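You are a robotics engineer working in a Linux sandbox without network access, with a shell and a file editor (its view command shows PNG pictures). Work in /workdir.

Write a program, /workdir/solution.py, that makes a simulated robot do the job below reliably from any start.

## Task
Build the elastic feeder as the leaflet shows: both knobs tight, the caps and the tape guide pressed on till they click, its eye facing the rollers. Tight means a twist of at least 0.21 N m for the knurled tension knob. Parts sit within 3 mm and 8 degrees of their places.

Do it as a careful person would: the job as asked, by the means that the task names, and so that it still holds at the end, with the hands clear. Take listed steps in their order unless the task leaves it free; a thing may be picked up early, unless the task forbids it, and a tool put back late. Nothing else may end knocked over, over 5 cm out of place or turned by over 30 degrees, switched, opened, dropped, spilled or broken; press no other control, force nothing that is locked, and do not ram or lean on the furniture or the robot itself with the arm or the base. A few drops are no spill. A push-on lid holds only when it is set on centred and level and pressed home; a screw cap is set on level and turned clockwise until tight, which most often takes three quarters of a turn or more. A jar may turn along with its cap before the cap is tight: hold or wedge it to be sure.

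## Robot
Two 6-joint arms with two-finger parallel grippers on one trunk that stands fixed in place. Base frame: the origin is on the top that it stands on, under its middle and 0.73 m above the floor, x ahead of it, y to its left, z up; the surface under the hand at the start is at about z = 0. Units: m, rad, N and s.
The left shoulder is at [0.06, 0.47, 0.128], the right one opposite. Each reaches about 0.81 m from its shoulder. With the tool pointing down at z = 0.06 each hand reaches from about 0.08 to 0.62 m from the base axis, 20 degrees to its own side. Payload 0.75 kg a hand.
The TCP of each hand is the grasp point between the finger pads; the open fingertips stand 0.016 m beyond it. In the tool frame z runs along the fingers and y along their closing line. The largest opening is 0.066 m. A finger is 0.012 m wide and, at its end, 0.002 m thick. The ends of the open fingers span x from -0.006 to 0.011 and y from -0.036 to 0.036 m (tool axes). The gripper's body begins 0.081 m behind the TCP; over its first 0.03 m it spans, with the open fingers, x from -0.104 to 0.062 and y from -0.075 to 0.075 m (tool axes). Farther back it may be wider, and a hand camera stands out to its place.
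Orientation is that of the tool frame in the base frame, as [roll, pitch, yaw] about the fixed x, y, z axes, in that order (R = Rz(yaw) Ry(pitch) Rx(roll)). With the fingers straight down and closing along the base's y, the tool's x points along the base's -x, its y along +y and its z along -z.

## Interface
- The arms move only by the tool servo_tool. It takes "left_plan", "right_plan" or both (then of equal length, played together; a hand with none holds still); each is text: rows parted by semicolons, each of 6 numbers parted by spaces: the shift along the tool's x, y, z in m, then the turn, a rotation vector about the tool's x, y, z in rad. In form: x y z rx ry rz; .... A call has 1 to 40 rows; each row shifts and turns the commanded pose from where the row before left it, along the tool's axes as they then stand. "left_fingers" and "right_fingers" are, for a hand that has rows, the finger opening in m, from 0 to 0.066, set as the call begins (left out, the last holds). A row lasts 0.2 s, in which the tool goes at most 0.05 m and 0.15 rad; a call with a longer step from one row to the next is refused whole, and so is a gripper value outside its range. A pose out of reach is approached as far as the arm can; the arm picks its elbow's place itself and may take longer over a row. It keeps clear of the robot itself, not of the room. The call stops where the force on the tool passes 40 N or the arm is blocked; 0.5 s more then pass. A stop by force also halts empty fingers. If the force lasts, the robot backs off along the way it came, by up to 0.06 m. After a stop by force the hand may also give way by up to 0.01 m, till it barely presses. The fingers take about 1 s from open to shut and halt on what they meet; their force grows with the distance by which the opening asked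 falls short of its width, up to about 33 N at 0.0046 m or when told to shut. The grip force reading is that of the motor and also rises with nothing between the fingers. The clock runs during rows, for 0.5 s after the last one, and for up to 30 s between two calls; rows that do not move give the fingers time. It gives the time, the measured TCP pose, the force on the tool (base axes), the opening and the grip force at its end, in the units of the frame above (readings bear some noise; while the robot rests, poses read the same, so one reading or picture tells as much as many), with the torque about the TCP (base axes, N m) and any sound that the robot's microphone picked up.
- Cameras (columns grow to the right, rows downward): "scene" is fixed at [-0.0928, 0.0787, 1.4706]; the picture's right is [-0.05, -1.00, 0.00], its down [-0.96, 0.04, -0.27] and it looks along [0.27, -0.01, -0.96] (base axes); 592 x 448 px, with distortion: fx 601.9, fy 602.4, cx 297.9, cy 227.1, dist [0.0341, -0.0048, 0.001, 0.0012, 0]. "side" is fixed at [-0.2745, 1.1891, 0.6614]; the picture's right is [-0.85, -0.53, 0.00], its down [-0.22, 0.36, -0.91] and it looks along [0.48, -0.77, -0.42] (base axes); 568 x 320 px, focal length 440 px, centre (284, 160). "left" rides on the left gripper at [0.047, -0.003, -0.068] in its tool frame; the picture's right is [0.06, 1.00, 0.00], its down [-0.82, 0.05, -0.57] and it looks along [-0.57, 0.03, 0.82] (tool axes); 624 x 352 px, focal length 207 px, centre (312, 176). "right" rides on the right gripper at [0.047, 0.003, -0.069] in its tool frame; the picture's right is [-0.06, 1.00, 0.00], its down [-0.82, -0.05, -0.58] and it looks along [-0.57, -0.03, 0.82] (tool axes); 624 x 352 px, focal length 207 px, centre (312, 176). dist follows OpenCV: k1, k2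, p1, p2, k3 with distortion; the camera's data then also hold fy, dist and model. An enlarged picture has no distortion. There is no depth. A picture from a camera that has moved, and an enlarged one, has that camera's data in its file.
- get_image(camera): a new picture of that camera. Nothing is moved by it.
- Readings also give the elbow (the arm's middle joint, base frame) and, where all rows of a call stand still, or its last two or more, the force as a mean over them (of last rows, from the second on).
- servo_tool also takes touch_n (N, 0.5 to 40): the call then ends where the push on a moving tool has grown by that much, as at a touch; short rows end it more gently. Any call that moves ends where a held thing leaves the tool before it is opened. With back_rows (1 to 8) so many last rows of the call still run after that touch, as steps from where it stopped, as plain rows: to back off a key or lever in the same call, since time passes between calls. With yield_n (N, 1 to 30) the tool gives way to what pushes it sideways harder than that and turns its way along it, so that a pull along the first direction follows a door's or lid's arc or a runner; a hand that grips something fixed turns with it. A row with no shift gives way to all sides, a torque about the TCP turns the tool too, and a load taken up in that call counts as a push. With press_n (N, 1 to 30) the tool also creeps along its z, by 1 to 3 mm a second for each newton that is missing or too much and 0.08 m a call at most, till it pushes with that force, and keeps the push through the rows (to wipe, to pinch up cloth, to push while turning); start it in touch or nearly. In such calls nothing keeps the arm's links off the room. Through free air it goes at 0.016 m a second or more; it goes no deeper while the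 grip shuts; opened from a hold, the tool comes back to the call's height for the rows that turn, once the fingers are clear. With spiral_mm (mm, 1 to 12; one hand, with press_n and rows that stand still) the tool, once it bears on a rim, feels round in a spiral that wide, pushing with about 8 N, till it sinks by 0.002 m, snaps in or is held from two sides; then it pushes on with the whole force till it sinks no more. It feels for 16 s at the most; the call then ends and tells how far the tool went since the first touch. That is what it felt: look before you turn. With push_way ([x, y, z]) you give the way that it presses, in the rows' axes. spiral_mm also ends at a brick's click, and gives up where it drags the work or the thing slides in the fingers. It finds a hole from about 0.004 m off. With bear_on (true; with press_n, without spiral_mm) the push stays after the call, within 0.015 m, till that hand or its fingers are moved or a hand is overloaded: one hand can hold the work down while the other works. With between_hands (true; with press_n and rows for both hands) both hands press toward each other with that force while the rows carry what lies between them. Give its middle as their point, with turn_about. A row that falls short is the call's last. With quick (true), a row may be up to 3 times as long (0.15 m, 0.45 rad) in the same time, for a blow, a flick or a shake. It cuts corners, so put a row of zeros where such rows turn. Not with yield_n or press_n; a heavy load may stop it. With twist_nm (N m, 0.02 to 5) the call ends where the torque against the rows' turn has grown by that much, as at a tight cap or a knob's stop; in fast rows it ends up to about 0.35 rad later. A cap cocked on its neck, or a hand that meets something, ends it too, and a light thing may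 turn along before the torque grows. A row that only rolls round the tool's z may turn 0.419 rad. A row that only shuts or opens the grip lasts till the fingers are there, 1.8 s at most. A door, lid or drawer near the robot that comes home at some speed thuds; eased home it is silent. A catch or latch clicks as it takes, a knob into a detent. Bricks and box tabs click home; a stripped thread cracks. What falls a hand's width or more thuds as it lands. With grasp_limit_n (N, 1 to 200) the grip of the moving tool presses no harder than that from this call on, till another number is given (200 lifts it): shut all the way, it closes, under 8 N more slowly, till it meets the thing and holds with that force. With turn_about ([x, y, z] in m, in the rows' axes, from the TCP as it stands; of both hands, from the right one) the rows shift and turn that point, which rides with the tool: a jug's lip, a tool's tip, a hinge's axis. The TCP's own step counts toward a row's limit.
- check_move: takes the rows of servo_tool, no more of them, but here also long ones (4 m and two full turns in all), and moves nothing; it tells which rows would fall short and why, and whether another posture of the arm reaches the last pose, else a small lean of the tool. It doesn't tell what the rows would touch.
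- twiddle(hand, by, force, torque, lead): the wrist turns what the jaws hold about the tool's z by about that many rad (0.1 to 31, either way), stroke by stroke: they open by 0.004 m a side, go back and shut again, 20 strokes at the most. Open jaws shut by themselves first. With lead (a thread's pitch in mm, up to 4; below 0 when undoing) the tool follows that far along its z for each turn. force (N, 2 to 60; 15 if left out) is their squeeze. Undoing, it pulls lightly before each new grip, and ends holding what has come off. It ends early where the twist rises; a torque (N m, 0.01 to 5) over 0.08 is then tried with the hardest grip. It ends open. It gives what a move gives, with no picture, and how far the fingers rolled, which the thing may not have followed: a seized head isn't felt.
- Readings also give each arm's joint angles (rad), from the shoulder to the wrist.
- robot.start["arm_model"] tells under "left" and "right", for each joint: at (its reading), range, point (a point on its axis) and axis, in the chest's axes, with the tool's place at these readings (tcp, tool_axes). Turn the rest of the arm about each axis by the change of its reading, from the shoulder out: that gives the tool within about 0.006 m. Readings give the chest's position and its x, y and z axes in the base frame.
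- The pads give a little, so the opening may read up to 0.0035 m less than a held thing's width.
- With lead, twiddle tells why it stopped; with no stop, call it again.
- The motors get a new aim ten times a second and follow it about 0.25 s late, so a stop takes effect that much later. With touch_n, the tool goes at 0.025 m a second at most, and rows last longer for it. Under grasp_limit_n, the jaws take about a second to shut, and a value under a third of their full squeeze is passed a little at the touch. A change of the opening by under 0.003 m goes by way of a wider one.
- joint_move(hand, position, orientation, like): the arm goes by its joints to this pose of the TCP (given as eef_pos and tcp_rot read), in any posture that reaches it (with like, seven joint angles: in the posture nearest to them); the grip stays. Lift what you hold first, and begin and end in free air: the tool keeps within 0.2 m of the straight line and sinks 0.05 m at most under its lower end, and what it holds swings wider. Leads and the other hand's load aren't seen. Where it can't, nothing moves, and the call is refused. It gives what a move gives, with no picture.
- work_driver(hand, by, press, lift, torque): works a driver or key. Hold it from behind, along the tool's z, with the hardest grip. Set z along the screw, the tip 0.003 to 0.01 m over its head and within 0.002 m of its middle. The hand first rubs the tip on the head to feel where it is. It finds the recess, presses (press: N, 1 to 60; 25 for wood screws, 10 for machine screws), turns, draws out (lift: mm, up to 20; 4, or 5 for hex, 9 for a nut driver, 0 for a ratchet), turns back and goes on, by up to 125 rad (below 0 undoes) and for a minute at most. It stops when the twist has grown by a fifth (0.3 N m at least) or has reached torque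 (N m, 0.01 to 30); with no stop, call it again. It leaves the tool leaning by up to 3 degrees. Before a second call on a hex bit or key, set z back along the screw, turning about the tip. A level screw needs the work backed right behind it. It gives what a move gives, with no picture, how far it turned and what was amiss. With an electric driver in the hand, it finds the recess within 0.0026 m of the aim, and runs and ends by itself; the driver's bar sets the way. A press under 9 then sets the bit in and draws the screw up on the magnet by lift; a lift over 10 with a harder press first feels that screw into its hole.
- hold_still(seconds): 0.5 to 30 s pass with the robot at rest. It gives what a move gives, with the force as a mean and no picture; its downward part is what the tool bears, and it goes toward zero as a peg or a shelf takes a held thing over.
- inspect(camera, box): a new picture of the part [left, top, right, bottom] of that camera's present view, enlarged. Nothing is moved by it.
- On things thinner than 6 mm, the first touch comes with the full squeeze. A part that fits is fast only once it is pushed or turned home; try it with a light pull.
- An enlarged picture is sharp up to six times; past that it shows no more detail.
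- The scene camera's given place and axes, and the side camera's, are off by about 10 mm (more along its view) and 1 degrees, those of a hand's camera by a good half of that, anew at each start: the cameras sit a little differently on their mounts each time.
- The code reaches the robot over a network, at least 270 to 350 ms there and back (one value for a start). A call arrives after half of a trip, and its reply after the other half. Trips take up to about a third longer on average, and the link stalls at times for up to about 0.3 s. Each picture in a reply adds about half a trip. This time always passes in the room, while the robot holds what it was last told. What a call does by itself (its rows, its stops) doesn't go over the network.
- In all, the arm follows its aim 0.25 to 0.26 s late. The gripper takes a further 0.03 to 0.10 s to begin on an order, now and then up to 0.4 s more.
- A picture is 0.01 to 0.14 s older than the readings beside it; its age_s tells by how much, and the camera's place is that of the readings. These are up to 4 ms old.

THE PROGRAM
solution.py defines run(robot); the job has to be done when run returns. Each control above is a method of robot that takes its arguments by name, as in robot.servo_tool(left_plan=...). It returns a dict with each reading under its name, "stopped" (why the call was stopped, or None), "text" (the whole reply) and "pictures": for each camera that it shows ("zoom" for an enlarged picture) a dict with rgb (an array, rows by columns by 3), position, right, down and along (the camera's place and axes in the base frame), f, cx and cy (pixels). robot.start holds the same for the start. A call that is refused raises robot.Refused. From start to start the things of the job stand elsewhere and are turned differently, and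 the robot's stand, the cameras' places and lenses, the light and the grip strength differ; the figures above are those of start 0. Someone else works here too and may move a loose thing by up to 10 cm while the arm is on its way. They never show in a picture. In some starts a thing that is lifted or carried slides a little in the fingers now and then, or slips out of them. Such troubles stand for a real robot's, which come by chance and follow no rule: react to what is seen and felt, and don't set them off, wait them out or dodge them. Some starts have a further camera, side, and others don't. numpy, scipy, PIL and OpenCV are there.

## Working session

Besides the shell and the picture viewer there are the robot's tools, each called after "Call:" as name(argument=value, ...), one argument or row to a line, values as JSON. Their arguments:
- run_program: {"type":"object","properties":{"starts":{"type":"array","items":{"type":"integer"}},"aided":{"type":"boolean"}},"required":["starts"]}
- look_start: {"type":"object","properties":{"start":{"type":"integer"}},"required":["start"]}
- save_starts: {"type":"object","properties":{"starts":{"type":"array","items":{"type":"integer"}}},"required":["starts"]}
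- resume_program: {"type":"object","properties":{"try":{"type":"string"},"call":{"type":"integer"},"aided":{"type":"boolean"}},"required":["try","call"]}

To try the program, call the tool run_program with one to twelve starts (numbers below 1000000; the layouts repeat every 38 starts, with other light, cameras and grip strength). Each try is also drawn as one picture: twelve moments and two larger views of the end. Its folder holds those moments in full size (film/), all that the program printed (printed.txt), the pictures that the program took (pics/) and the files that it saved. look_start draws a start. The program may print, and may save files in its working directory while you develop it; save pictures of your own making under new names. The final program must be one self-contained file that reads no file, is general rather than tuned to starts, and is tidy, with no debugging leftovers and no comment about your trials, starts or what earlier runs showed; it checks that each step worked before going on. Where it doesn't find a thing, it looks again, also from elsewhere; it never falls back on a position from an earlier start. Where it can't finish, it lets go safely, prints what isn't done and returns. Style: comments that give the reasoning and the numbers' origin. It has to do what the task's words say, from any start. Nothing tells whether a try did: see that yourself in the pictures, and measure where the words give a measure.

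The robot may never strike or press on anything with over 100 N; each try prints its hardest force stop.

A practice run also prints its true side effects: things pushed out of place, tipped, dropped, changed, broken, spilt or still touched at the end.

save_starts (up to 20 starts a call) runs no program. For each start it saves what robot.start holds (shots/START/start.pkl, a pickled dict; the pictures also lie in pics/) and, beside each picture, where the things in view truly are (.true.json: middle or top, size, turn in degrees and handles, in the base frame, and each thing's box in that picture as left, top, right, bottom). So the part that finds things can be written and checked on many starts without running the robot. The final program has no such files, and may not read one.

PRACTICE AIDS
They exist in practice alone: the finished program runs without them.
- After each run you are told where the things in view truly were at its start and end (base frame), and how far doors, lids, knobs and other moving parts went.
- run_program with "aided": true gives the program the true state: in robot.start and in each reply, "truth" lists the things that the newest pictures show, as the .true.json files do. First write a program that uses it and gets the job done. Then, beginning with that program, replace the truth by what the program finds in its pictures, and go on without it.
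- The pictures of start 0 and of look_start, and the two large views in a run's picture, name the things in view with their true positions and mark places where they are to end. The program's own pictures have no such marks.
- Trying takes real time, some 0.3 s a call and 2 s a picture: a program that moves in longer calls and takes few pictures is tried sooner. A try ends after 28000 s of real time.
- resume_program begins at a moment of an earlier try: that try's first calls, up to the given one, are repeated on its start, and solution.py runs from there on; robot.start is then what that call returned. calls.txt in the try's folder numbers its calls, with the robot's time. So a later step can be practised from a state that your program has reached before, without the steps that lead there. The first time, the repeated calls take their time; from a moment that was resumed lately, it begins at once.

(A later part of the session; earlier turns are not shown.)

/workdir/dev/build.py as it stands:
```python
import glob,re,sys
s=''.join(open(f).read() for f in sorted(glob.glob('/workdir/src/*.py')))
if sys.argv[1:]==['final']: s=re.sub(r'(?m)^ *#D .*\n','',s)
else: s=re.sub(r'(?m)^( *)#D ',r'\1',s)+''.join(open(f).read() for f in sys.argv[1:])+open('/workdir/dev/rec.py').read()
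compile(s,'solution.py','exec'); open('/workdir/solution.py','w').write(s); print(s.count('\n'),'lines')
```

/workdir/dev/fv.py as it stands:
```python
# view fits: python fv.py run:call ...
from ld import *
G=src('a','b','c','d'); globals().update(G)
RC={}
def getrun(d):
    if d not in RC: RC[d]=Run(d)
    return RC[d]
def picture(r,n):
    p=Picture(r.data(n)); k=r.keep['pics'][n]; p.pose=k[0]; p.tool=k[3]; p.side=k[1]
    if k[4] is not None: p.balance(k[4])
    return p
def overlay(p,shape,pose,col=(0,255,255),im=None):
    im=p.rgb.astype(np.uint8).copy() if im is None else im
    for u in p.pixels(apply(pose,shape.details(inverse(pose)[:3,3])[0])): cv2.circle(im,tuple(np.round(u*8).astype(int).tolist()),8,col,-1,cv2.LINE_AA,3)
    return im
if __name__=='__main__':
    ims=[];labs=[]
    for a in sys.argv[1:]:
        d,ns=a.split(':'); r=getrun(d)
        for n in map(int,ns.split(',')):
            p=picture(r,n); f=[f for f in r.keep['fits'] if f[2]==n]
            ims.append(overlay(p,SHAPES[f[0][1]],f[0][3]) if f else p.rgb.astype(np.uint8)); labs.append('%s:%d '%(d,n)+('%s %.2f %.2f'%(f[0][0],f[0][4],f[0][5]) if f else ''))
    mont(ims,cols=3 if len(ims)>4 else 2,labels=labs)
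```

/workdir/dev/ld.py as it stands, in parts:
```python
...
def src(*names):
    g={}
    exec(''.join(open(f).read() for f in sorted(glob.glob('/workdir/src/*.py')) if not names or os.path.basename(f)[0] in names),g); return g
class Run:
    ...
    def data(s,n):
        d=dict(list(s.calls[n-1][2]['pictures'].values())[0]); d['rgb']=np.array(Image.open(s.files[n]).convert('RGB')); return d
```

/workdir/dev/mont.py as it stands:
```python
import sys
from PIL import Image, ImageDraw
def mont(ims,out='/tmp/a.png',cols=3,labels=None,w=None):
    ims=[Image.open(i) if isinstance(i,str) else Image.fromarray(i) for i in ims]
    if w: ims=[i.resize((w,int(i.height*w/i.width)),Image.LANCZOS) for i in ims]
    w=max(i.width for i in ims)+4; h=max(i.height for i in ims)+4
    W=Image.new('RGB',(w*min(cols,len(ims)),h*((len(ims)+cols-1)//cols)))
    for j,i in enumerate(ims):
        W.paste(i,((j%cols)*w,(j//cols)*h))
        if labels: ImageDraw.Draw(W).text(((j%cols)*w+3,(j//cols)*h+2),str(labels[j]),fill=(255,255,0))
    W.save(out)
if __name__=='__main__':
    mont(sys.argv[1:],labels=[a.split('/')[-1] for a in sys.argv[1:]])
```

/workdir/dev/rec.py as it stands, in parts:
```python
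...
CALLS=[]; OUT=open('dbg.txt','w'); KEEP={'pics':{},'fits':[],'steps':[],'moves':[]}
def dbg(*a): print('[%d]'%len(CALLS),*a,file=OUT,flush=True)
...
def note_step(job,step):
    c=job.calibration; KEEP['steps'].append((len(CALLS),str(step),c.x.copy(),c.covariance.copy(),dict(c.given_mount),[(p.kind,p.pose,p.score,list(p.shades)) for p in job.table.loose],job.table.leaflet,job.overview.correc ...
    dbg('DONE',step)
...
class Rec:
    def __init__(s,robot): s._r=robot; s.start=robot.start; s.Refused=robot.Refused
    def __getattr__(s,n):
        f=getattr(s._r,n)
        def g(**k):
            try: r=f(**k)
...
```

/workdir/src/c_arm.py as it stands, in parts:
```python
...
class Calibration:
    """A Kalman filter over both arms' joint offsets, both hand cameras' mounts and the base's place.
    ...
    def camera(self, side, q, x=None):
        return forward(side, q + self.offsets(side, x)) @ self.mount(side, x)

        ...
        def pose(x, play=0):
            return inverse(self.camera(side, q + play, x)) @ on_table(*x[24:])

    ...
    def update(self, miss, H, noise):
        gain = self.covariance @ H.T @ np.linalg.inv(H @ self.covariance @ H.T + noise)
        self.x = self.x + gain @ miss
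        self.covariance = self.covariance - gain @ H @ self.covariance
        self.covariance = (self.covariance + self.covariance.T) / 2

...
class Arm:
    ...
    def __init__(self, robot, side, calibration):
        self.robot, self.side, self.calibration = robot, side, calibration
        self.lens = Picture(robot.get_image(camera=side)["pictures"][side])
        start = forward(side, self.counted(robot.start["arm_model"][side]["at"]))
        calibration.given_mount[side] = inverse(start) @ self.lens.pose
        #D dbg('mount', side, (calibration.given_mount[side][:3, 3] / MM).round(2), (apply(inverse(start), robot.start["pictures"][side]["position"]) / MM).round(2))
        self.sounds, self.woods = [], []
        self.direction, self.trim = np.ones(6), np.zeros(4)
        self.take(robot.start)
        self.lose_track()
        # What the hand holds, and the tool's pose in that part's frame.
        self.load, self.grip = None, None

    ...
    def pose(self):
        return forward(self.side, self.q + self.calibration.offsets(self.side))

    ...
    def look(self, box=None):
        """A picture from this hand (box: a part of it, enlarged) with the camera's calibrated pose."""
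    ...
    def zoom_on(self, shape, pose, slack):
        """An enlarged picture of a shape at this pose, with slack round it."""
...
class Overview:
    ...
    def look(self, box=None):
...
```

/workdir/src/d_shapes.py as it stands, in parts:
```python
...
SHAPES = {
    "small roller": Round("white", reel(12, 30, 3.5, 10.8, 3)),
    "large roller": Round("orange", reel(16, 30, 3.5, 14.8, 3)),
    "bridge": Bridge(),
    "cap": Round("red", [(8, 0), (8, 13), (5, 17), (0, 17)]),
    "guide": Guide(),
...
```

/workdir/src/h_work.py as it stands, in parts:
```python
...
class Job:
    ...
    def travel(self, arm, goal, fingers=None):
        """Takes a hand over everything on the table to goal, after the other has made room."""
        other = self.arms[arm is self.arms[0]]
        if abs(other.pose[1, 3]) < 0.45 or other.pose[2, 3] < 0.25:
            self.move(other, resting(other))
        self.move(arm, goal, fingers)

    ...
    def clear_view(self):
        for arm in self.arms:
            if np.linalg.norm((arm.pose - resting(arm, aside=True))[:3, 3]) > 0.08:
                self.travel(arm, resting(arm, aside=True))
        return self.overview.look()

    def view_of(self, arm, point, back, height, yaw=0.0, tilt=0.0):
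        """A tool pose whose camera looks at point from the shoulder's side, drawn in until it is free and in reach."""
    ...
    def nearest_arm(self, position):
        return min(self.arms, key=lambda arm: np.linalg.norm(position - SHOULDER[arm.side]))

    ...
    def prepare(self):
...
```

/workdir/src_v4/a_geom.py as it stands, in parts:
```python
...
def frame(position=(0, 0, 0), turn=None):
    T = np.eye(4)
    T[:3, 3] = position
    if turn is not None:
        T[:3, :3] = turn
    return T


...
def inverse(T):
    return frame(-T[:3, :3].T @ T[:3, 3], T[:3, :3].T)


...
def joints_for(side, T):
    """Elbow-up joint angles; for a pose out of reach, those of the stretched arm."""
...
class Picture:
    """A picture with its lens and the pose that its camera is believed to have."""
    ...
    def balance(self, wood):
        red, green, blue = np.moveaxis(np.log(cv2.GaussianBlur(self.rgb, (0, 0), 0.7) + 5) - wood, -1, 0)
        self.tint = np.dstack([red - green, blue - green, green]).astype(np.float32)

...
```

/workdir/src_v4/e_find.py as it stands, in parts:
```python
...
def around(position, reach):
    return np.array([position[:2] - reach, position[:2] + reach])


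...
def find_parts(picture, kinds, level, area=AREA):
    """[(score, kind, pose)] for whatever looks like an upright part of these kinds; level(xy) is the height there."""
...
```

```bash
cd /workdir/runs && python - <<'E'
import re,glob
for f in sorted(glob.glob('0[12]*/dbg.txt')):
    if f[:3] not in ('013','014','017','019','020','022'): continue
    out=[]; prev=''; n=0
    for l in open(f):
        m=re.match(r'\[(\d+)\] load (.*?) \[(.*?)\] moved \[(.*?)\] \[(.*?)\] ([\d.]+)',l)
        if m:
            d=[float(x) for x in m[4].split()]; a=[float(x) for x in m[5].split()]
            if (max(map(abs,d))>2.8 or max(map(abs,a))>4) and float(m[6])>0.45: out.append('%s %s %s %s'%(m[1],m[2],d,a))
        if 'left the tool' in l: out.append('OUT '+l[:7])
        if 'DONE' in l: n+=1
    print(f[:-8],n,'; '.join(out)[:600])
E
```

```text
013_start1 2 
013_start17 0 
013_start4 0 
014_start0 15 433 plate [-0.9, -0.2, -0.8] [-15.4, 21.3, -0.2]; 436 plate [-1.2, -1.1, 0.4] [-2.5, 4.5, -0.1]; OUT [917]  
014_start1 4 79 small roller [0.8, -0.6, 0.2] [-3.1, -4.3, 0.0]
014_start17 15 509 pad [-0.4, -0.1, -0.3] [-1.0, 4.6, 0.0]; 538 pad [-2.2, -0.9, 1.1] [-5.6, 16.3, 0.1]; OUT [597]  
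014_start4 15 287 cap [0.9, -1.7, 1.3] [0.7, -4.3, 0.0]; OUT [852]  ; OUT [852] S
017_start0 17 OUT [575]  
017_start1 17 
017_start17 17 OUT [152]  ; OUT [867]  
017_start2 17 769 spool [-0.2, -2.9, -0.6] [-0.0, 0.5, 0.0]; 1018 collar [0.4, -3.0, -0.4] [-0.1, 0.0, 0.0]
017_start3 17 
017_start4 17 543 spool [-2.2, 0.0, 0.1] [-0.1, 5.0, 0.0]
019_start11 0 
019_start15 0 
019_start18 0 
019_start5 0 
019_start6 0 
019_start7 0 
019_start8 0 
019_start9 0 
020_start11 11 
020_start15 16 69 small roller [-3.5, 0.0, 1.1] [-0.2, 0.1, 0.0]; 718 knob [-4.1, -0.1, 1.9] [0.6, 0.5, 0.0]
020_start18 15 
020_start5 17 756 collar [2.9, 1.2, -0.2] [-0.0, -0.0, 0.0]; 849 knob [3.0, 1.0, -0.6] [0.4, 0.0, 0.0]
020_start6 15 362 pad [-0.4, -0.3, -0.2] [-3.5, 4.2, 0.0]; 400 pad [-1.0, -0.4, 0.2] [-6.1, 10.3, -0.0]
020_start7 17 110 small roller [2.0, -0.0, 0.7] [0.0, -8.5, -0.0]; 357 pad [-3.3, 2.2, -0.1] [0.4, -0.3, -0.0]
020_start8 17 OUT [430]  
020_start9 2 79 small roller [1.3, 0.0, 0.8] [0.3, -4.1, -0.1]
022_start11 0 
022_start4 0 
```

```bash
cd /workdir/runs && ls 022_start4/pics | wc -l; ls 022_start4/pics | tail -5; cd ../dev; python fv.py 022_start4:96,111,126,144,191,281,409,502 022_start11:193
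```

```text
338
539_zoom.png
544_right.json
544_right.png
552_scene.json
552_scene.pngTraceback (most recent call last):
  File "/workdir/dev/fv.py", line 21, in <module>
    p=picture(r,n); f=[f for f in r.keep['fits'] if f[2]==n]
  File "/workdir/dev/fv.py", line 9, in picture
    p=Picture(r.data(n)); k=r.keep['pics'][n]; p.pose=k[0]; p.tool=k[3]; p.side=k[1]
                            ~~~~~~~~~~~~~~^^^
KeyError: 96
```

```bash
cd /workdir/dev && python - <<'E'
from ld import *
ims=[];labs=[]
for d,ns in (('022_start4',(96,111,126,144,191,281,266,409)),('022_start11',(88,193,223,178))):
    r=Run(d)
    for n in ns: ims.append(r.data(n)['rgb']); labs.append('%s %d'%(d,n))
mont(ims,cols=3,labels=labs)
E
```

```text
(no output)
```

View /tmp/a.png

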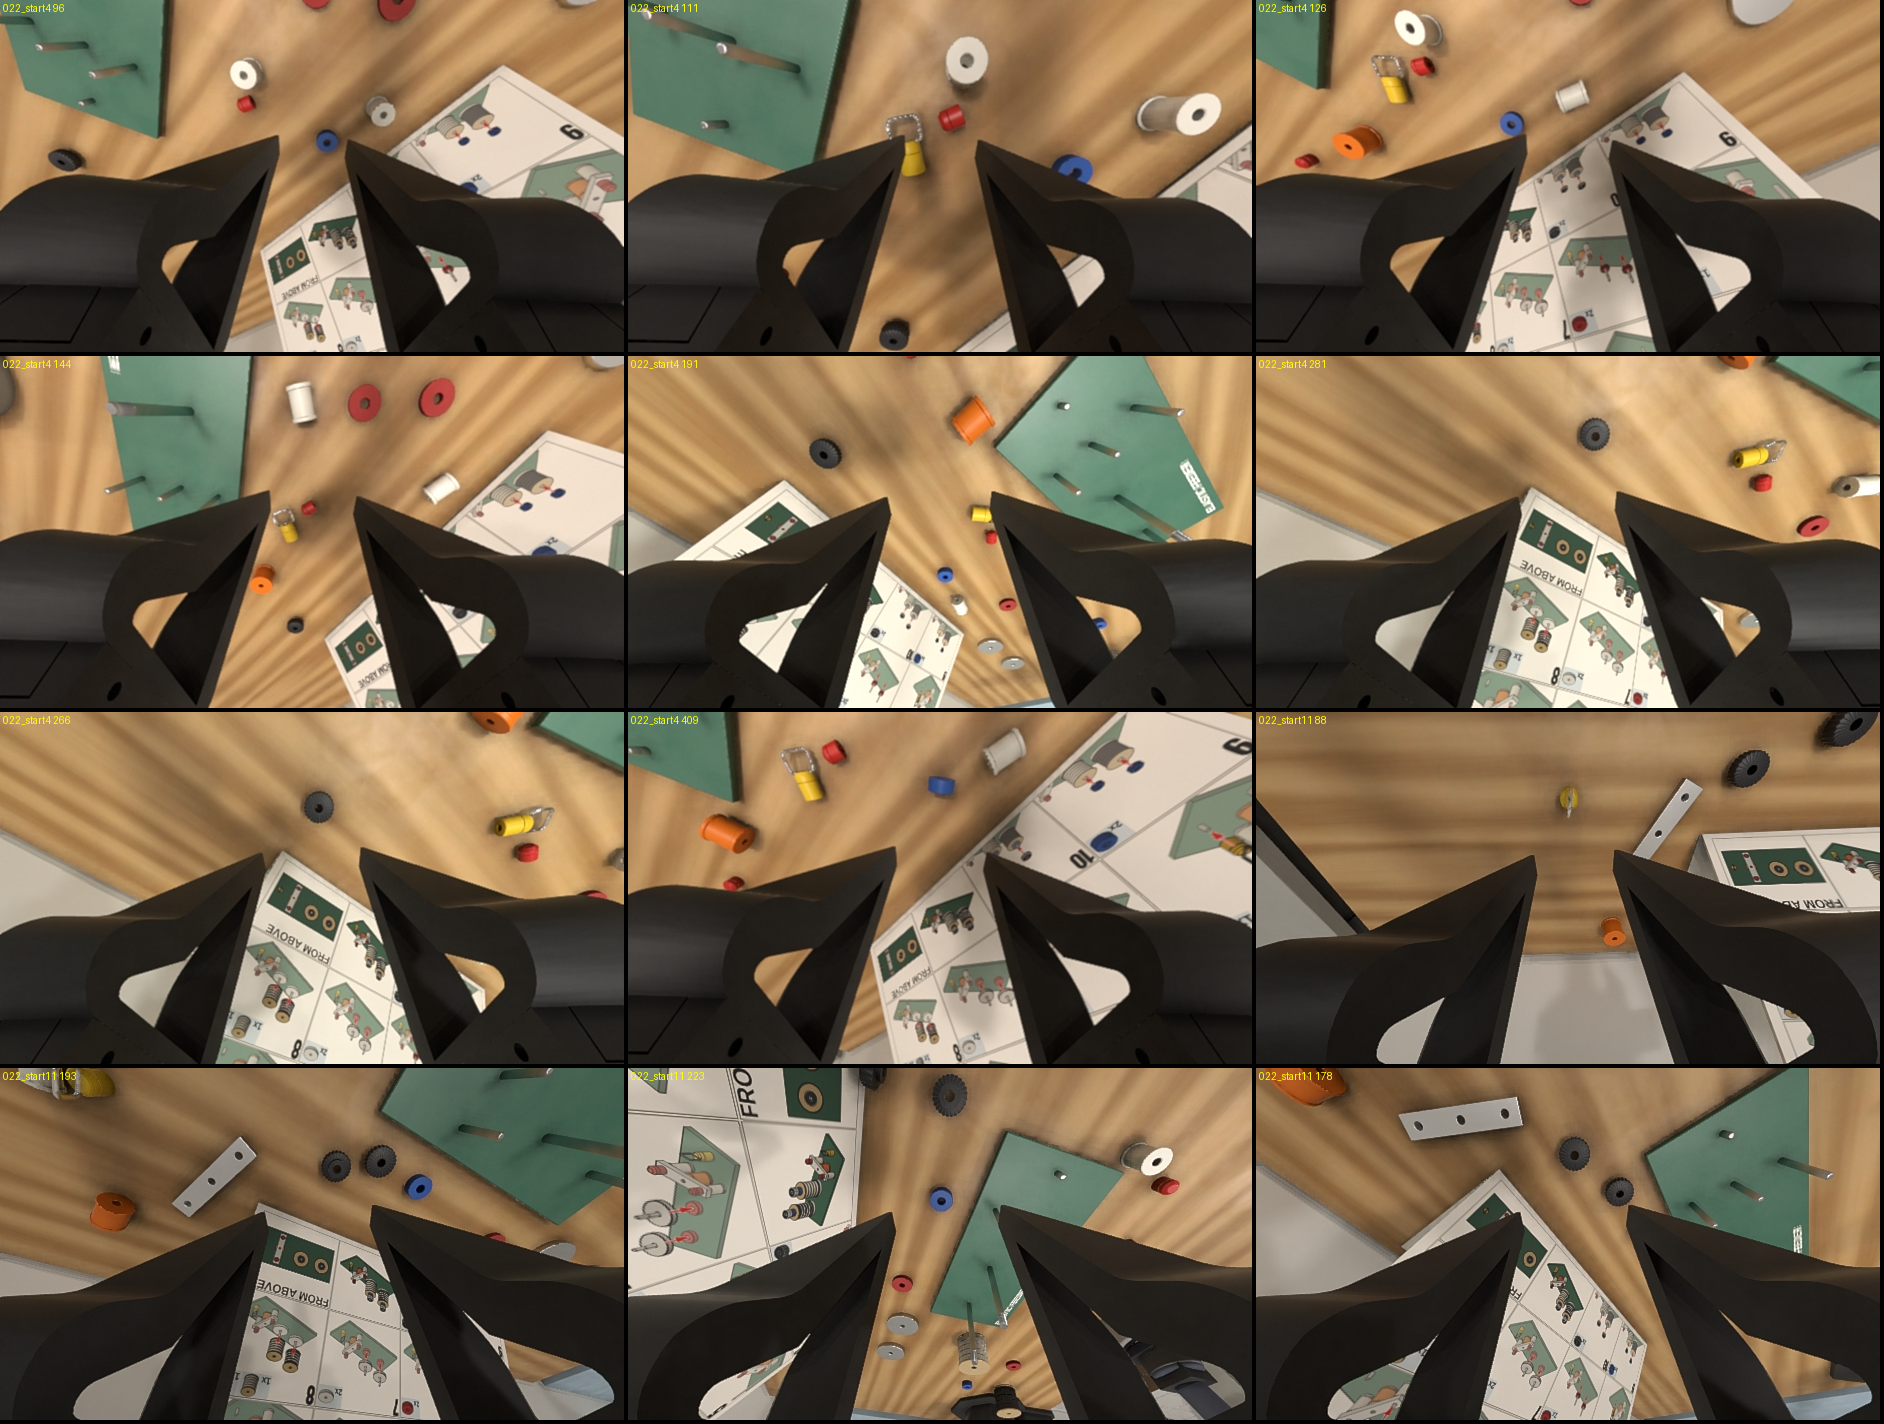

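```bash
cd /workdir && python - <<'E'
s=open('dev/rec.py').read()
s=s.replace("s._r=robot; s.start=robot.start; s.Refused=robot.Refused","""
        s._r=robot; s.start=robot.start; s.Refused=robot.Refused
        if 'arm_model' not in s.start or s.start.get('time',1)>0:
            s.start=dict(robot.hold_still(seconds=0.5)); s.start['arm_model']={k:{'at':s.start[k+'_joint angles']} for k in ('left','right')}""")
open('dev/rec.py','w').write(s)
s=open('src/c_arm.py').read()
s=''.join(l for l in s.splitlines(True) if "#D dbg('mount'" not in l); open('src/c_arm.py','w').write(s)
E
cat > dev/e13.py <<'E'

def run(robot):
    job=Job(robot); KEEP['job']=job; job.prepare(); R=[]; KEEP['R']=R; note_step(job,'prep')
    for kind,x,y in (('collar',.45,.106),('small roller',.473,.163),('large roller',.315,-.086),('small roller',.294,.147),('knob',.441,-.131),('knob',.147,-.149),('cap',.36,.057),('guide',.355,.03),('cap',.36,-.13)):
        p=np.array([x,y,0]); arm=job.nearest_arm(p)
        for back,h,yaw in ((0.03,0.1,0),(0.06,0.085,0.5),(0.0,0.075,-0.9)):
            v=job.view_of(arm,p,back,h,yaw)
            if v is None: continue
            job.travel(arm,v,0.066); arm.look(); arm.zoom_on(SHAPES[kind],frame(p),0.018); R.append((kind,p,len(CALLS)))
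    job.clear_view()
E
python dev/build.py dev/e13.py; tail -3 runs/022_start4/calls.txt | cut -c1-200
```

```text
2131 lines
500 837.6 s servo_tool
501 838.8 s joint_move
502 839.2 s get_image
```

Call:
resume_program(
  try="022_start4",
  call=501,
  aided=true,
)

```text
start 4: the program ran to its end; ended at 1292 s after 221 calls; force stops 0; side effects: none; picture: runs/023_start4/film.png
truly, at the start (base frame, m): feeder base middle [0.201, 0.061, 0.052], turned -71.0 degrees; brake pad middle [0.346, 0.181, 0.004], turned -156.0 degrees; spool plate middle [0.486, 0.459, 0.005], turned 56.0 degrees; black elastic spool middle [0.369, 0.343, 0.026], turned -41.0 degrees; spool collar middle [0.271, 0.381, 0.006], turned 68.0 degrees; brake pad middle [0.403, 0.223, 0.004], turned 70.0 degrees; spool plate middle [0.497, 0.348, 0.005], turned 110.0 degrees; white elastic spool middle [0.271, 0.566, 0.026], turned 42.0 degrees; spool collar middle [0.456, 0.089, 0.006], turned -126.0 degrees; small roller middle [0.468, 0.156, 0.015], turned 79.0 degrees; large roller middle [0.363, -0.072, 0.015], turned 83.0 degrees; small roller middle [0.344, 0.087, 0.015], turned -16.0 degrees; roller bridge middle [0.343, -0.286, 0.005], turned -168.0 degrees; knurled tension knob middle [0.462, -0.144, 0.008], turned -82.0 degrees; knurled tension knob middle [0.231, -0.169, 0.008], turned 17.0 degrees; pin cap middle [0.395, 0.115, 0.009], turned 94.0 degrees
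truly, at the end (base frame, m): feeder base middle [0.201, 0.061, 0.052], turned -71.0 degrees; brake pad middle [0.346, 0.181, 0.004], turned -156.0 degrees; spool plate middle [0.486, 0.459, 0.005], turned 56.0 degrees; black elastic spool middle [0.356, 0.352, 0.026], turned -42.0 degrees; spool collar middle [0.275, 0.336, 0.006], turned 80.0 degrees; brake pad middle [0.403, 0.223, 0.004], turned 70.0 degrees; spool plate middle [0.497, 0.348, 0.005], turned 110.0 degrees; white elastic spool middle [0.314, 0.505, 0.026], turned 40.0 degrees; spool collar middle [0.472, 0.099, 0.006], turned -132.0 degrees; small roller middle [0.506, 0.237, 0.015], turned -105.0 degrees; large roller middle [0.322, -0.099, 0.015], turned 74.0 degrees; small roller middle [0.321, 0.16, 0.012], turned 68.0 degrees; roller bridge middle [0.343, -0.287, 0.005], turned -171.0 degrees; knurled tension knob middle [0.439, -0.166, 0.008], turned -48.0 degrees; knurled tension knob middle [0.158, -0.121, 0.008], turned 14.0 degrees; pin cap middle [0.388, 0.115, 0.009], turned 99.0 degrees
```

```bash
cd /workdir/dev && cat > d35.py <<'E'
from ld import *
G=src('a','b','c','d','e','f'); globals().update(G)
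for d,ns in (('022_start4',(96,111,126,144,191,281,409,427)),('022_start11',(133,163,193,223))):
    r=Run(d); cal=Calibration(); cal.x,_,cal.given_mount=r.keep['cal']
    for n in ns:
        p=Picture(r.data(n)); side=r.calls[n-1][1]['camera']; q=joints_for(side,p.pose@inverse(cal.given_mount[side])); p.pose=cal.camera(side,q)
        p.balance([k[4] for m,k in r.keep['pics'].items() if k[1]==side and m<n][-1])
        tr=r.calls[n-1][2]['truth']; tr=tr['things'] if isinstance(tr,dict) else tr
        for t in tr:
            if t['tilt']>10:
                kind=[k for k in SHAPES if k in t['name']]
                kind=kind[-1] if 'collar' in t['name'] else kind[0]
                if 'guide' in t['name']: kind='guide'
                c=np.array(t['centre']); f=find_parts(p,list(SHAPES),lambda x:0,around(c,0.02))
                f=sorted([x for x in f if np.linalg.norm(x[2][:2,3]-c[:2])<0.03],key=lambda x:-x[0])[:3]
                print(d[-2:],n,kind,t['tilt'],'dist %.2f'%np.linalg.norm(c-p.pose[:3,3]),[(k,round(float(s),2),round(1e3*np.linalg.norm(T[:2,3]-c[:2]))) for s,k,T in f])
E
python d35.py; grep -E "new|missing" ../runs/023_start4/dbg.txt | cut -c1-100
```

```text
t4 96 cap 90 dist 0.25 [('cap', 0.81, 3), ('plate', 0.39, 28), ('plate', 0.39, 28)]
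t4 111 cap 90 dist 0.16 [('cap', 0.79, 3), ('pad', 0.36, 6), ('pad', 0.36, 6)]
t4 126 small roller 90 dist 0.24 [('small roller', 0.5, 4), ('plate', 0.33, 12), ('plate', 0.33, 12)]
t4 126 cap 90 dist 0.28 [('cap', 0.82, 3), ('pad', 0.39, 7), ('pad', 0.39, 7)]
t4 144 small roller 90 dist 0.29 [('small roller', 0.45, 12), ('plate', 0.34, 9), ('plate', 0.33, 10)]
t4 144 small roller 90 dist 0.24 [('small roller', 0.49, 10), ('plate', 0.35, 16), ('plate', 0.34, 16)]
t4 144 cap 90 dist 0.26 [('cap', 0.77, 3), ('pad', 0.38, 4), ('pad', 0.38, 4)]
t4 191 small roller 90 dist 0.40 [('small roller', 0.55, 2), ('small roller', 0.54, 3), ('plate', 0.4, 19)]
t4 191 large roller 90 dist 0.23 [('large roller', 0.68, 5)]
t4 191 small roller 90 dist 0.36 []
t4 191 cap 90 dist 0.30 [('cap', 0.81, 3), ('pad', 0.47, 8), ('pad', 0.47, 8)]
t4 281 small roller 90 dist 0.42 []
t4 281 large roller 90 dist 0.26 []
t4 281 small roller 90 dist 0.42 [('small roller', 0.44, 13), ('plate', 0.29, 16), ('plate', 0.29, 13)]
t4 281 knob 180 dist 0.24 [('knob', 0.84, 3), ('spool', 0.31, 19)]
t4 281 cap 90 dist 0.34 [('cap', 0.81, 4), ('pad', 0.45, 8), ('pad', 0.45, 7)]
t4 409 collar 90 dist 0.23 [('collar', 0.5, 3)]
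t4 409 small roller 90 dist 0.23 [('small roller', 0.48, 9), ('plate', 0.31, 12), ('plate', 0.31, 12)]
t4 409 large roller 90 dist 0.33 [('large roller', 0.62, 5), ('large roller', 0.56, 9)]
t4 409 small roller 90 dist 0.26 []
t4 409 knob 180 dist 0.34 []
t4 409 cap 90 dist 0.25 [('cap', 0.8, 2), ('pad', 0.37, 10), ('pad', 0.37, 10)]
t4 427 collar 90 dist 0.40 [('knob', 0.28, 13), ('knob', 0.28, 14)]
t4 427 small roller 90 dist 0.38 [('small roller', 0.47, 11), ('small roller', 0.45, 15), ('plate', 0.44, 18)]
t4 427 large roller 90 dist 0.50 []
t4 427 small roller 90 dist 0.31 []
t4 427 knob 180 dist 0.57 [('knob', 0.6, 4)]
t4 427 cap 90 dist 0.39 [('knob', 0.18, 13)]
11 133 small roller 90 dist 0.27 [('small roller', 0.61, 6), ('plate', 0.38, 9), ('plate', 0.38, 9)]
11 133 small roller 180 dist 0.31 []
11 163 small roller 90 dist 0.25 []
11 163 large roller 90 dist 0.22 [('large roller', 0.6, 6)]
11 163 small roller 180 dist 0.42 []
11 193 small roller 90 dist 0.30 [('small roller', 0.39, 12)]
11 193 large roller 90 dist 0.32 [('large roller', 0.49, 19)]
11 193 small roller 180 dist 0.26 []
11 193 knob 180 dist 0.23 [('knob', 0.85, 7)]
11 223 small roller 90 dist 0.33 []
11 223 large roller 90 dist 0.33 []
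11 223 small roller 180 dist 0.29 [('small roller', 0.87, 6), ('plate', 0.42, 26), ('plate', 0.42, 26)]
11 223 knob 90 dist 0.23 [('small roller', 0.42, 23), ('knob', 0.35, 2), ('bridge', 0.21, 28)]
11 223 knob 180 dist 0.22 [('knob', 0.84, 6)]
[50] new bridge [ 0.341 -0.291] 0.92 []
[50] new cap [ 0.329 -0.168] 0.87 []
[50] new large roller [ 0.321 -0.102] 0.85 []
[50] new knob [ 0.156 -0.124] 0.85 []
[51] new knob [ 0.438 -0.169] 0.84 []
[52] new cap [0.386 0.113] 0.85 []
[52] new collar [0.274 0.334] 0.82 []
[52] new pad [0.345 0.179] 0.81 []
[52] new guide [0.358 0.026] 0.63 []
[53] new small roller [0.505 0.235] 0.88 []
[53] new collar [0.471 0.097] 0.84 []
[53] new pad [0.402 0.221] 0.81 []
[54] new spool [0.356 0.35 ] 0.77 []
[54] new spool [0.314 0.503] 0.73 []
[55] new plate [0.497 0.347] 0.9 []
[55] new plate [0.486 0.457] 0.9 []
[93] missing ['small roller']
```

```bash
cd /workdir && wc -l src/*.py && cat src/a_geom.py src/b_base.py
```

```text
   232 src/a_geom.py
    66 src/b_base.py
   366 src/c_arm.py
   250 src/d_shapes.py
   100 src/e_find.py
   224 src/f_table.py
   200 src/g_plan.py
   641 src/h_work.py
  2079 total
import re
from itertools import chain

import cv2
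import numpy as np
from scipy.spatial.transform import Rotation

MM = 0.001
DEG = np.pi / 180
UP = np.array([0.0, 0.0, 1.0])


# ---------------------------------------------------------------- frames (4 x 4 matrices)

def frame(position=(0, 0, 0), turn=None):
    T = np.eye(4)
    T[:3, 3] = position
    if turn is not None:
        T[:3, :3] = turn
    return T


def turn_by(vector):
    return cv2.Rodrigues(np.asarray(vector, float))[0]


def turn_of(R):
    return Rotation.from_matrix(R[:3, :3]).as_rotvec()


def about_y(angle):
    c, s = np.cos(angle), np.sin(angle)
    return np.array([[c, 0, s], [0, 1, 0], [-s, 0, c]])


def about_z(angle):
    c, s = np.cos(angle), np.sin(angle)
    return np.array([[c, -s, 0], [s, c, 0], [0, 0, 1]])


def small(six):
    """The frame that is shifted by six[:3] and turned by the vector six[3:]."""
    return frame(six[:3], turn_by(six[3:]))


def six_of(T):
    return np.r_[T[:3, 3], turn_of(T)]


def inverse(T):
    return frame(-T[:3, :3].T @ T[:3, 3], T[:3, :3].T)


def apply(T, points):
    return np.asarray(points) @ T[:3, :3].T + T[:3, 3]


def shifted(T, by):
    return frame(T[:3, 3] + by, T[:3, :3])


def on_table(x, y, yaw):
    return frame((x, y, 0), about_z(yaw))


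def unit(v):
    return v / (np.linalg.norm(v, axis=-1, keepdims=True) + 1e-12)


def wrap(angle):
    return (angle + np.pi) % (2 * np.pi) - np.pi


def heading(v):
    return np.arctan2(v[1], v[0])


def slope(function, x, step=1e-5):
    """Jacobian by differences."""
    y = function(x)
    return np.array([(function(x + d) - y) / step for d in np.eye(len(x)) * step]).T


# ---------------------------------------------------------------- the arms' geometry

# Link sizes as robot.start["arm_model"] gives them. The joints, in order: waist, shoulder, elbow,
# forearm roll, wrist bend, wrist roll.
SHOULDER = {"left": np.array([0.06, 0.47, 0.128]), "right": np.array([0.06, -0.47, 0.128])}
UPPER_ARM = np.array([0.06, 0.0, 0.3])
FOREARM, HAND = 0.3, 0.1997
# The joints' ranges less a margin for the readings' offsets; the elbow stays 0.2 rad short of straight.
JOINT_LOW = np.array([-2.9, -1.6, 0.40, -1.2, 0.35, -2.85])
JOINT_HIGH = np.array([2.9, 1.14, 2.95, 1.2, 2.10, 2.85])


def forward(side, q):
    R = about_z(q[0]) @ about_y(q[1])
    elbow = SHOULDER[side] + R @ UPPER_ARM
    R = R @ about_y(q[2])
    wrist = elbow + R[:, 2] * FOREARM
    R = R @ about_z(q[3]) @ about_y(q[4]) @ about_z(q[5])
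    return frame(wrist + R[:, 2] * HAND, R)


def joints_for(side, T):
    """Elbow-up joint angles; for a pose out of reach, those of the stretched arm."""
    wrist = T[:3, 3] - T[:3, 2] * HAND - SHOULDER[side]
    upper, lean = np.linalg.norm(UPPER_ARM), np.arctan2(UPPER_ARM[0], UPPER_ARM[2])
    bend = np.arccos(np.clip((wrist @ wrist - upper ** 2 - FOREARM ** 2) / (2 * upper * FOREARM), -1, 1))
    rise = np.arctan2(np.hypot(*wrist[:2]), wrist[2]) - np.arctan2(FOREARM * np.sin(bend), upper + FOREARM * np.cos(bend))
    M = (about_z(heading(wrist)) @ about_y(rise + bend)).T @ T[:3, :3]
    return np.array([heading(wrist), rise - lean, bend + lean, np.arctan2(M[1, 2], M[0, 2]),
                     np.arccos(np.clip(M[2, 2], -1, 1)), np.arctan2(M[2, 1], -M[2, 0])])


def pointing_down(position, yaw, tilt=0.0):
    """A tool pose: the hand camera looks toward yaw, and the fingers lean that way by tilt."""
    return frame(position, about_z(yaw) @ about_y(np.pi - tilt))


# ---------------------------------------------------------------- pictures

# Colours as ranges of log(red / green), log(blue / green) and log(green), each less that of the wood in
# the same camera: that takes the light and the camera's colour cast out.
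ANY = (-9, 9)
COLOURS = {"red": ((0.3, 9), (0.0, 9), ANY), "orange": ((0.17, 9), (-9, -0.1), ANY), "blue": ((-9, -0.3), (0.58, 9), ANY),
           "yellow": ((-9, 0.1), (-9, -0.35), ANY), "green": ((-9, -0.27), (0.05, 0.32), (-0.9, 9)),
           "card": ((-0.15, -0.04), (0.02, 0.18), (-0.45, 0.45)), "black": ((-0.34, -0.1), (0.2, 0.55), (-9, -0.35)),
           "metal": ((-0.34, -0.13), (0.22, 0.52), (-0.5, 9)), "white": ((-0.34, -0.13), (0.2, 0.52), (-0.4, 9)),
           "wood": ((-0.09, 0.15), (-0.3, 0.13), (-1.0, 0.5)), "not wood": (ANY, (0.13, 9), (-0.9, 9))}


class Picture:
    """A picture with its lens and the pose that its camera is believed to have."""

    def __init__(self, data):
        self.rgb = data["rgb"].astype(np.float32)
        self.focal = np.array([data["f"], data.get("fy", data["f"])])
        # The lens data count from the picture's corner, arrays from the first pixel's middle.
        self.centre = np.array([data["cx"], data["cy"]]) - 0.5
        self.distortion = data.get("dist")
        u, _, v = np.linalg.svd(np.array([data["right"], data["down"], data["along"]]).T)
        self.pose = frame(data["position"], u @ v)
        self.size = np.array(self.rgb.shape[1::-1])
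        self.layers = {}

    def wood_colour(self):
        """The log colour of the table top, or None if little of it is in view."""
        local = apply(inverse(self.pose), np.mgrid[0.06:0.6:0.008, -0.6:0.6:0.008, 0:1].reshape(3, -1).T)
        at = self.pixels(local)
        colour = np.log(self.sample(at[None])[0] + 5)[self.shows(at) & (local[:, 2] > 0.02)]
        wood = colour[(colour[:, 0] - colour[:, 2] > 0.35) & (colour[:, 0] > colour[:, 1]) & (colour[:, 1] > 3.9)]
        return np.median(wood, 0) if len(wood) > 300 else None

    def balance(self, wood):
        red, green, blue = np.moveaxis(np.log(cv2.GaussianBlur(self.rgb, (0, 0), 0.7) + 5) - wood, -1, 0)
        self.tint = np.dstack([red - green, blue - green, green]).astype(np.float32)

    def likeness(self, colour):
        """For each pixel, 0 to 1: how well it falls in the colour's ranges."""
        if colour not in self.layers:
            low, high = np.array(COLOURS[colour], np.float32).T
            inside = np.minimum(self.tint - low, high - self.tint) / np.float32([0.04, 0.05, 0.15])
            self.layers[colour] = np.clip(inside.min(-1) + 0.5, 0, 1)
        return self.layers[colour]

    def smoothed(self, blur):
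        blur = round(blur * 4) / 4
        if blur not in self.layers:
            # The root evens out the contrast between bright and shaded places.
            self.layers[blur] = cv2.GaussianBlur(np.sqrt(self.rgb), (0, 0), blur)
        return self.layers[blur]

    def changes(self, blur):
        """The products (xx, xy, yy) of the colour's slopes, scaled so that a step gives its height at any blur."""
        key = "changes", round(blur * 4) / 4
        if key not in self.layers:
            x, y = (cv2.Sobel(self.smoothed(blur), -1, *order) * (key[1] * 2.5 / 8) for order in ((1, 0), (0, 1)))
            self.layers[key] = np.dstack([(x * x).sum(-1), (x * y).sum(-1), (y * y).sum(-1)])
        return self.layers[key]

    def pixels(self, local):
        """Where points given in the camera's own frame appear."""
        xy = local[..., :2] / np.maximum(local[..., 2:], 1e-3)
        if self.distortion is not None:
            k1, k2, p1, p2 = self.distortion[:4]
            x, y = xy[..., 0], xy[..., 1]
            r2 = np.minimum(x * x + y * y, 2.0)
            radial = 1 + k1 * r2 + k2 * r2 * r2
            xy = np.stack([x * radial + 2 * p1 * x * y + p2 * (r2 + 2 * x * x),
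                           y * radial + 2 * p2 * x * y + p1 * (r2 + 2 * y * y)], -1)
        return xy * self.focal + self.centre

    def project(self, points):
        return self.pixels(apply(inverse(self.pose), points))

    def shows(self, pixels, margin=0):
        return ((pixels >= margin) & (pixels <= self.size - 1 - margin)).all(-1)

    def sample(self, pixels, image=None):
        image = self.rgb if image is None else image
        where = np.clip(pixels, -9, 9999).astype(np.float32)
        return cv2.remap(image, where[..., 0], where[..., 1], cv2.INTER_LINEAR, borderMode=cv2.BORDER_CONSTANT)


def edge_normals(picture, pose, points, along, outward):
    """Pixels of an outline's points, and the outline's outward normals in the picture."""
    at = picture.pixels(apply(pose, points))
    tangent = unit(picture.pixels(apply(pose, points + along * 1e-4)) - at)
    normal = tangent[:, ::-1] * [1, -1]
    side = ((picture.pixels(apply(pose, points + outward * 1e-4)) - at) * normal).sum(1)
    return at, normal * np.where(side < 0, -1, 1)[:, None]


def fit_outline(picture, pose, points, found, normal, spread, prior_pose, prior_weight):
    """Moves pose (thing in camera) so that points lie on the edges found; stray edges count little.

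    prior_weight is the inverse covariance of a step small(six) from prior_pose, in the thing's frame.
    Returns the pose, the edges' own information matrix and what is left of each edge's miss in pixels.
    """
    def miss(six):
        return ((picture.pixels(apply(pose @ small(six), points)) - found) * normal).sum(1)

    for round_ in range(5):
        J, left = slope(miss, np.zeros(6)), miss(np.zeros(6))
        scale = max(spread, np.median(abs(left)) * 2) if round_ < 3 else spread
        weight = 1 / (1 + (left / scale) ** 2) ** 2 / spread ** 2
        # Neighbouring edge points err alike, so several of them count as one.
        information = J.T @ (J * weight[:, None]) / 2
        pull = J.T @ (left * weight) / 2 + prior_weight @ six_of(inverse(prior_pose) @ pose)
        pose = pose @ small(-np.linalg.solve(information + prior_weight, pull))
    return pose, information, miss(np.zeros(6))


# ---------------------------------------------------------------- the feeder base in a hand's picture

BASE_HALF = np.array([0.14, 0.065])
BASE_FOOT, BASE_TOP, BASE_BEVEL = 5 * MM, 13 * MM, 1.5 * MM  # the plate stands on feet


def limb(profile, eye_out, eye_up):
    """Which corner (out, up) of a cross-section is outermost for an eye above it: that one is its outline."""
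    out, up = np.array(profile).T
    widest = np.argmax((out - np.atleast_1d(eye_out)[:, None]) / np.maximum(eye_up - up, 1e-3), 1)
    return out[widest], up[widest]


def box_outline(half, foot, top, bevel, eye):
    """Points round a bevelled box's silhouette, with the edges' directions and their outward sides."""
    parts = []
    for axis in (0, 1):
        run = np.arange(2 * MM - half[1 - axis], half[1 - axis] - 1.5 * MM, 2 * MM)
        wide = half[axis]
        section = [(wide - bevel, foot), (wide, foot + bevel), (wide, top - bevel), (wide - bevel, top)]
        for sign in (-1, 1):
            out, up = limb(section, sign * eye[axis], eye[2])
            points, along, outward = np.zeros((3, len(run), 3))
            points[:, axis], points[:, 1 - axis], points[:, 2] = sign * out, run, up
            along[:, 1 - axis], outward[:, axis] = 1, sign
            parts.append((points, along, outward))
    return [np.vstack(column) for column in zip(*parts)]


def greenness(rgb):
    return (rgb[..., 1] - rgb[..., 0]) / (rgb.sum(-1) + 30)


def fit_base(picture, guess, covariance, reach):
    """The base's pose in the camera from the edges where green meets wood, sought within reach pixels.

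    Returns the pose, the edges' information matrix and that of the guess, or None.
    """
    tint, light = greenness(picture.rgb), picture.rgb.sum(-1)
    layers = np.dstack([(tint > 0.02) & (light > 70), (tint < -0.03) & (light > 130),
                        picture.rgb[..., 1] - picture.rgb[..., 0]]).astype(np.float32)
    pose, prior = guess, np.linalg.inv(covariance)
    # Over the end pin as little as 3 cm of edge shows. That will do where the guess is close already.
    fewest = 10 if reach <= 14 else 30
    for width in [w for w in (60, 30, 14) if w <= reach] + [6, 3, 3]:
        points, along, outward = box_outline(BASE_HALF, BASE_FOOT, BASE_TOP, BASE_BEVEL, inverse(pose)[:3, 3])
        at, normal = edge_normals(picture, pose, points, along, outward)
        steps = np.arange(-width - 4, width + 4.1, 0.5)
        green, wood, level = np.moveaxis(picture.sample(at[:, None] + normal[:, None] * steps[:, None], layers), -1, 0)
        k = np.arange(8, len(steps) - 8)
        clean = np.minimum.reduce([green[:, k - 4], green[:, k - 7], wood[:, k + 4], wood[:, k + 7]]) > 0.9
        best = k[np.argmax(np.where(clean, level[:, k - 1] - level[:, k + 1] - 0.05 * abs(steps[k]), -1e9), 1)]
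        seen = clean.any(1) & (apply(pose, points)[:, 2] > 0.02)
        if seen.sum() < fewest:
            return None
        # The share of green in the pixels across the edge places it to a fraction of a pixel.
        across = np.take_along_axis(level, best[:, None] + np.arange(-5, 6), 1)[seen]
        share = (across - across[:, -1:]) / (across[:, :1] - across[:, -1:])
        offset = steps[best[seen] - 5] + (share.sum(1) - 0.5) * 0.5
        pose, information, miss = fit_outline(picture, pose, points[seen], at[seen] + normal[seen] * offset[:, None],
                                              normal[seen], max(0.25, width / 10), guess, prior)
    if (abs(miss) < 0.5).sum() < max(fewest, 0.6 * len(miss)):
        return None
    return pose, information, prior
```

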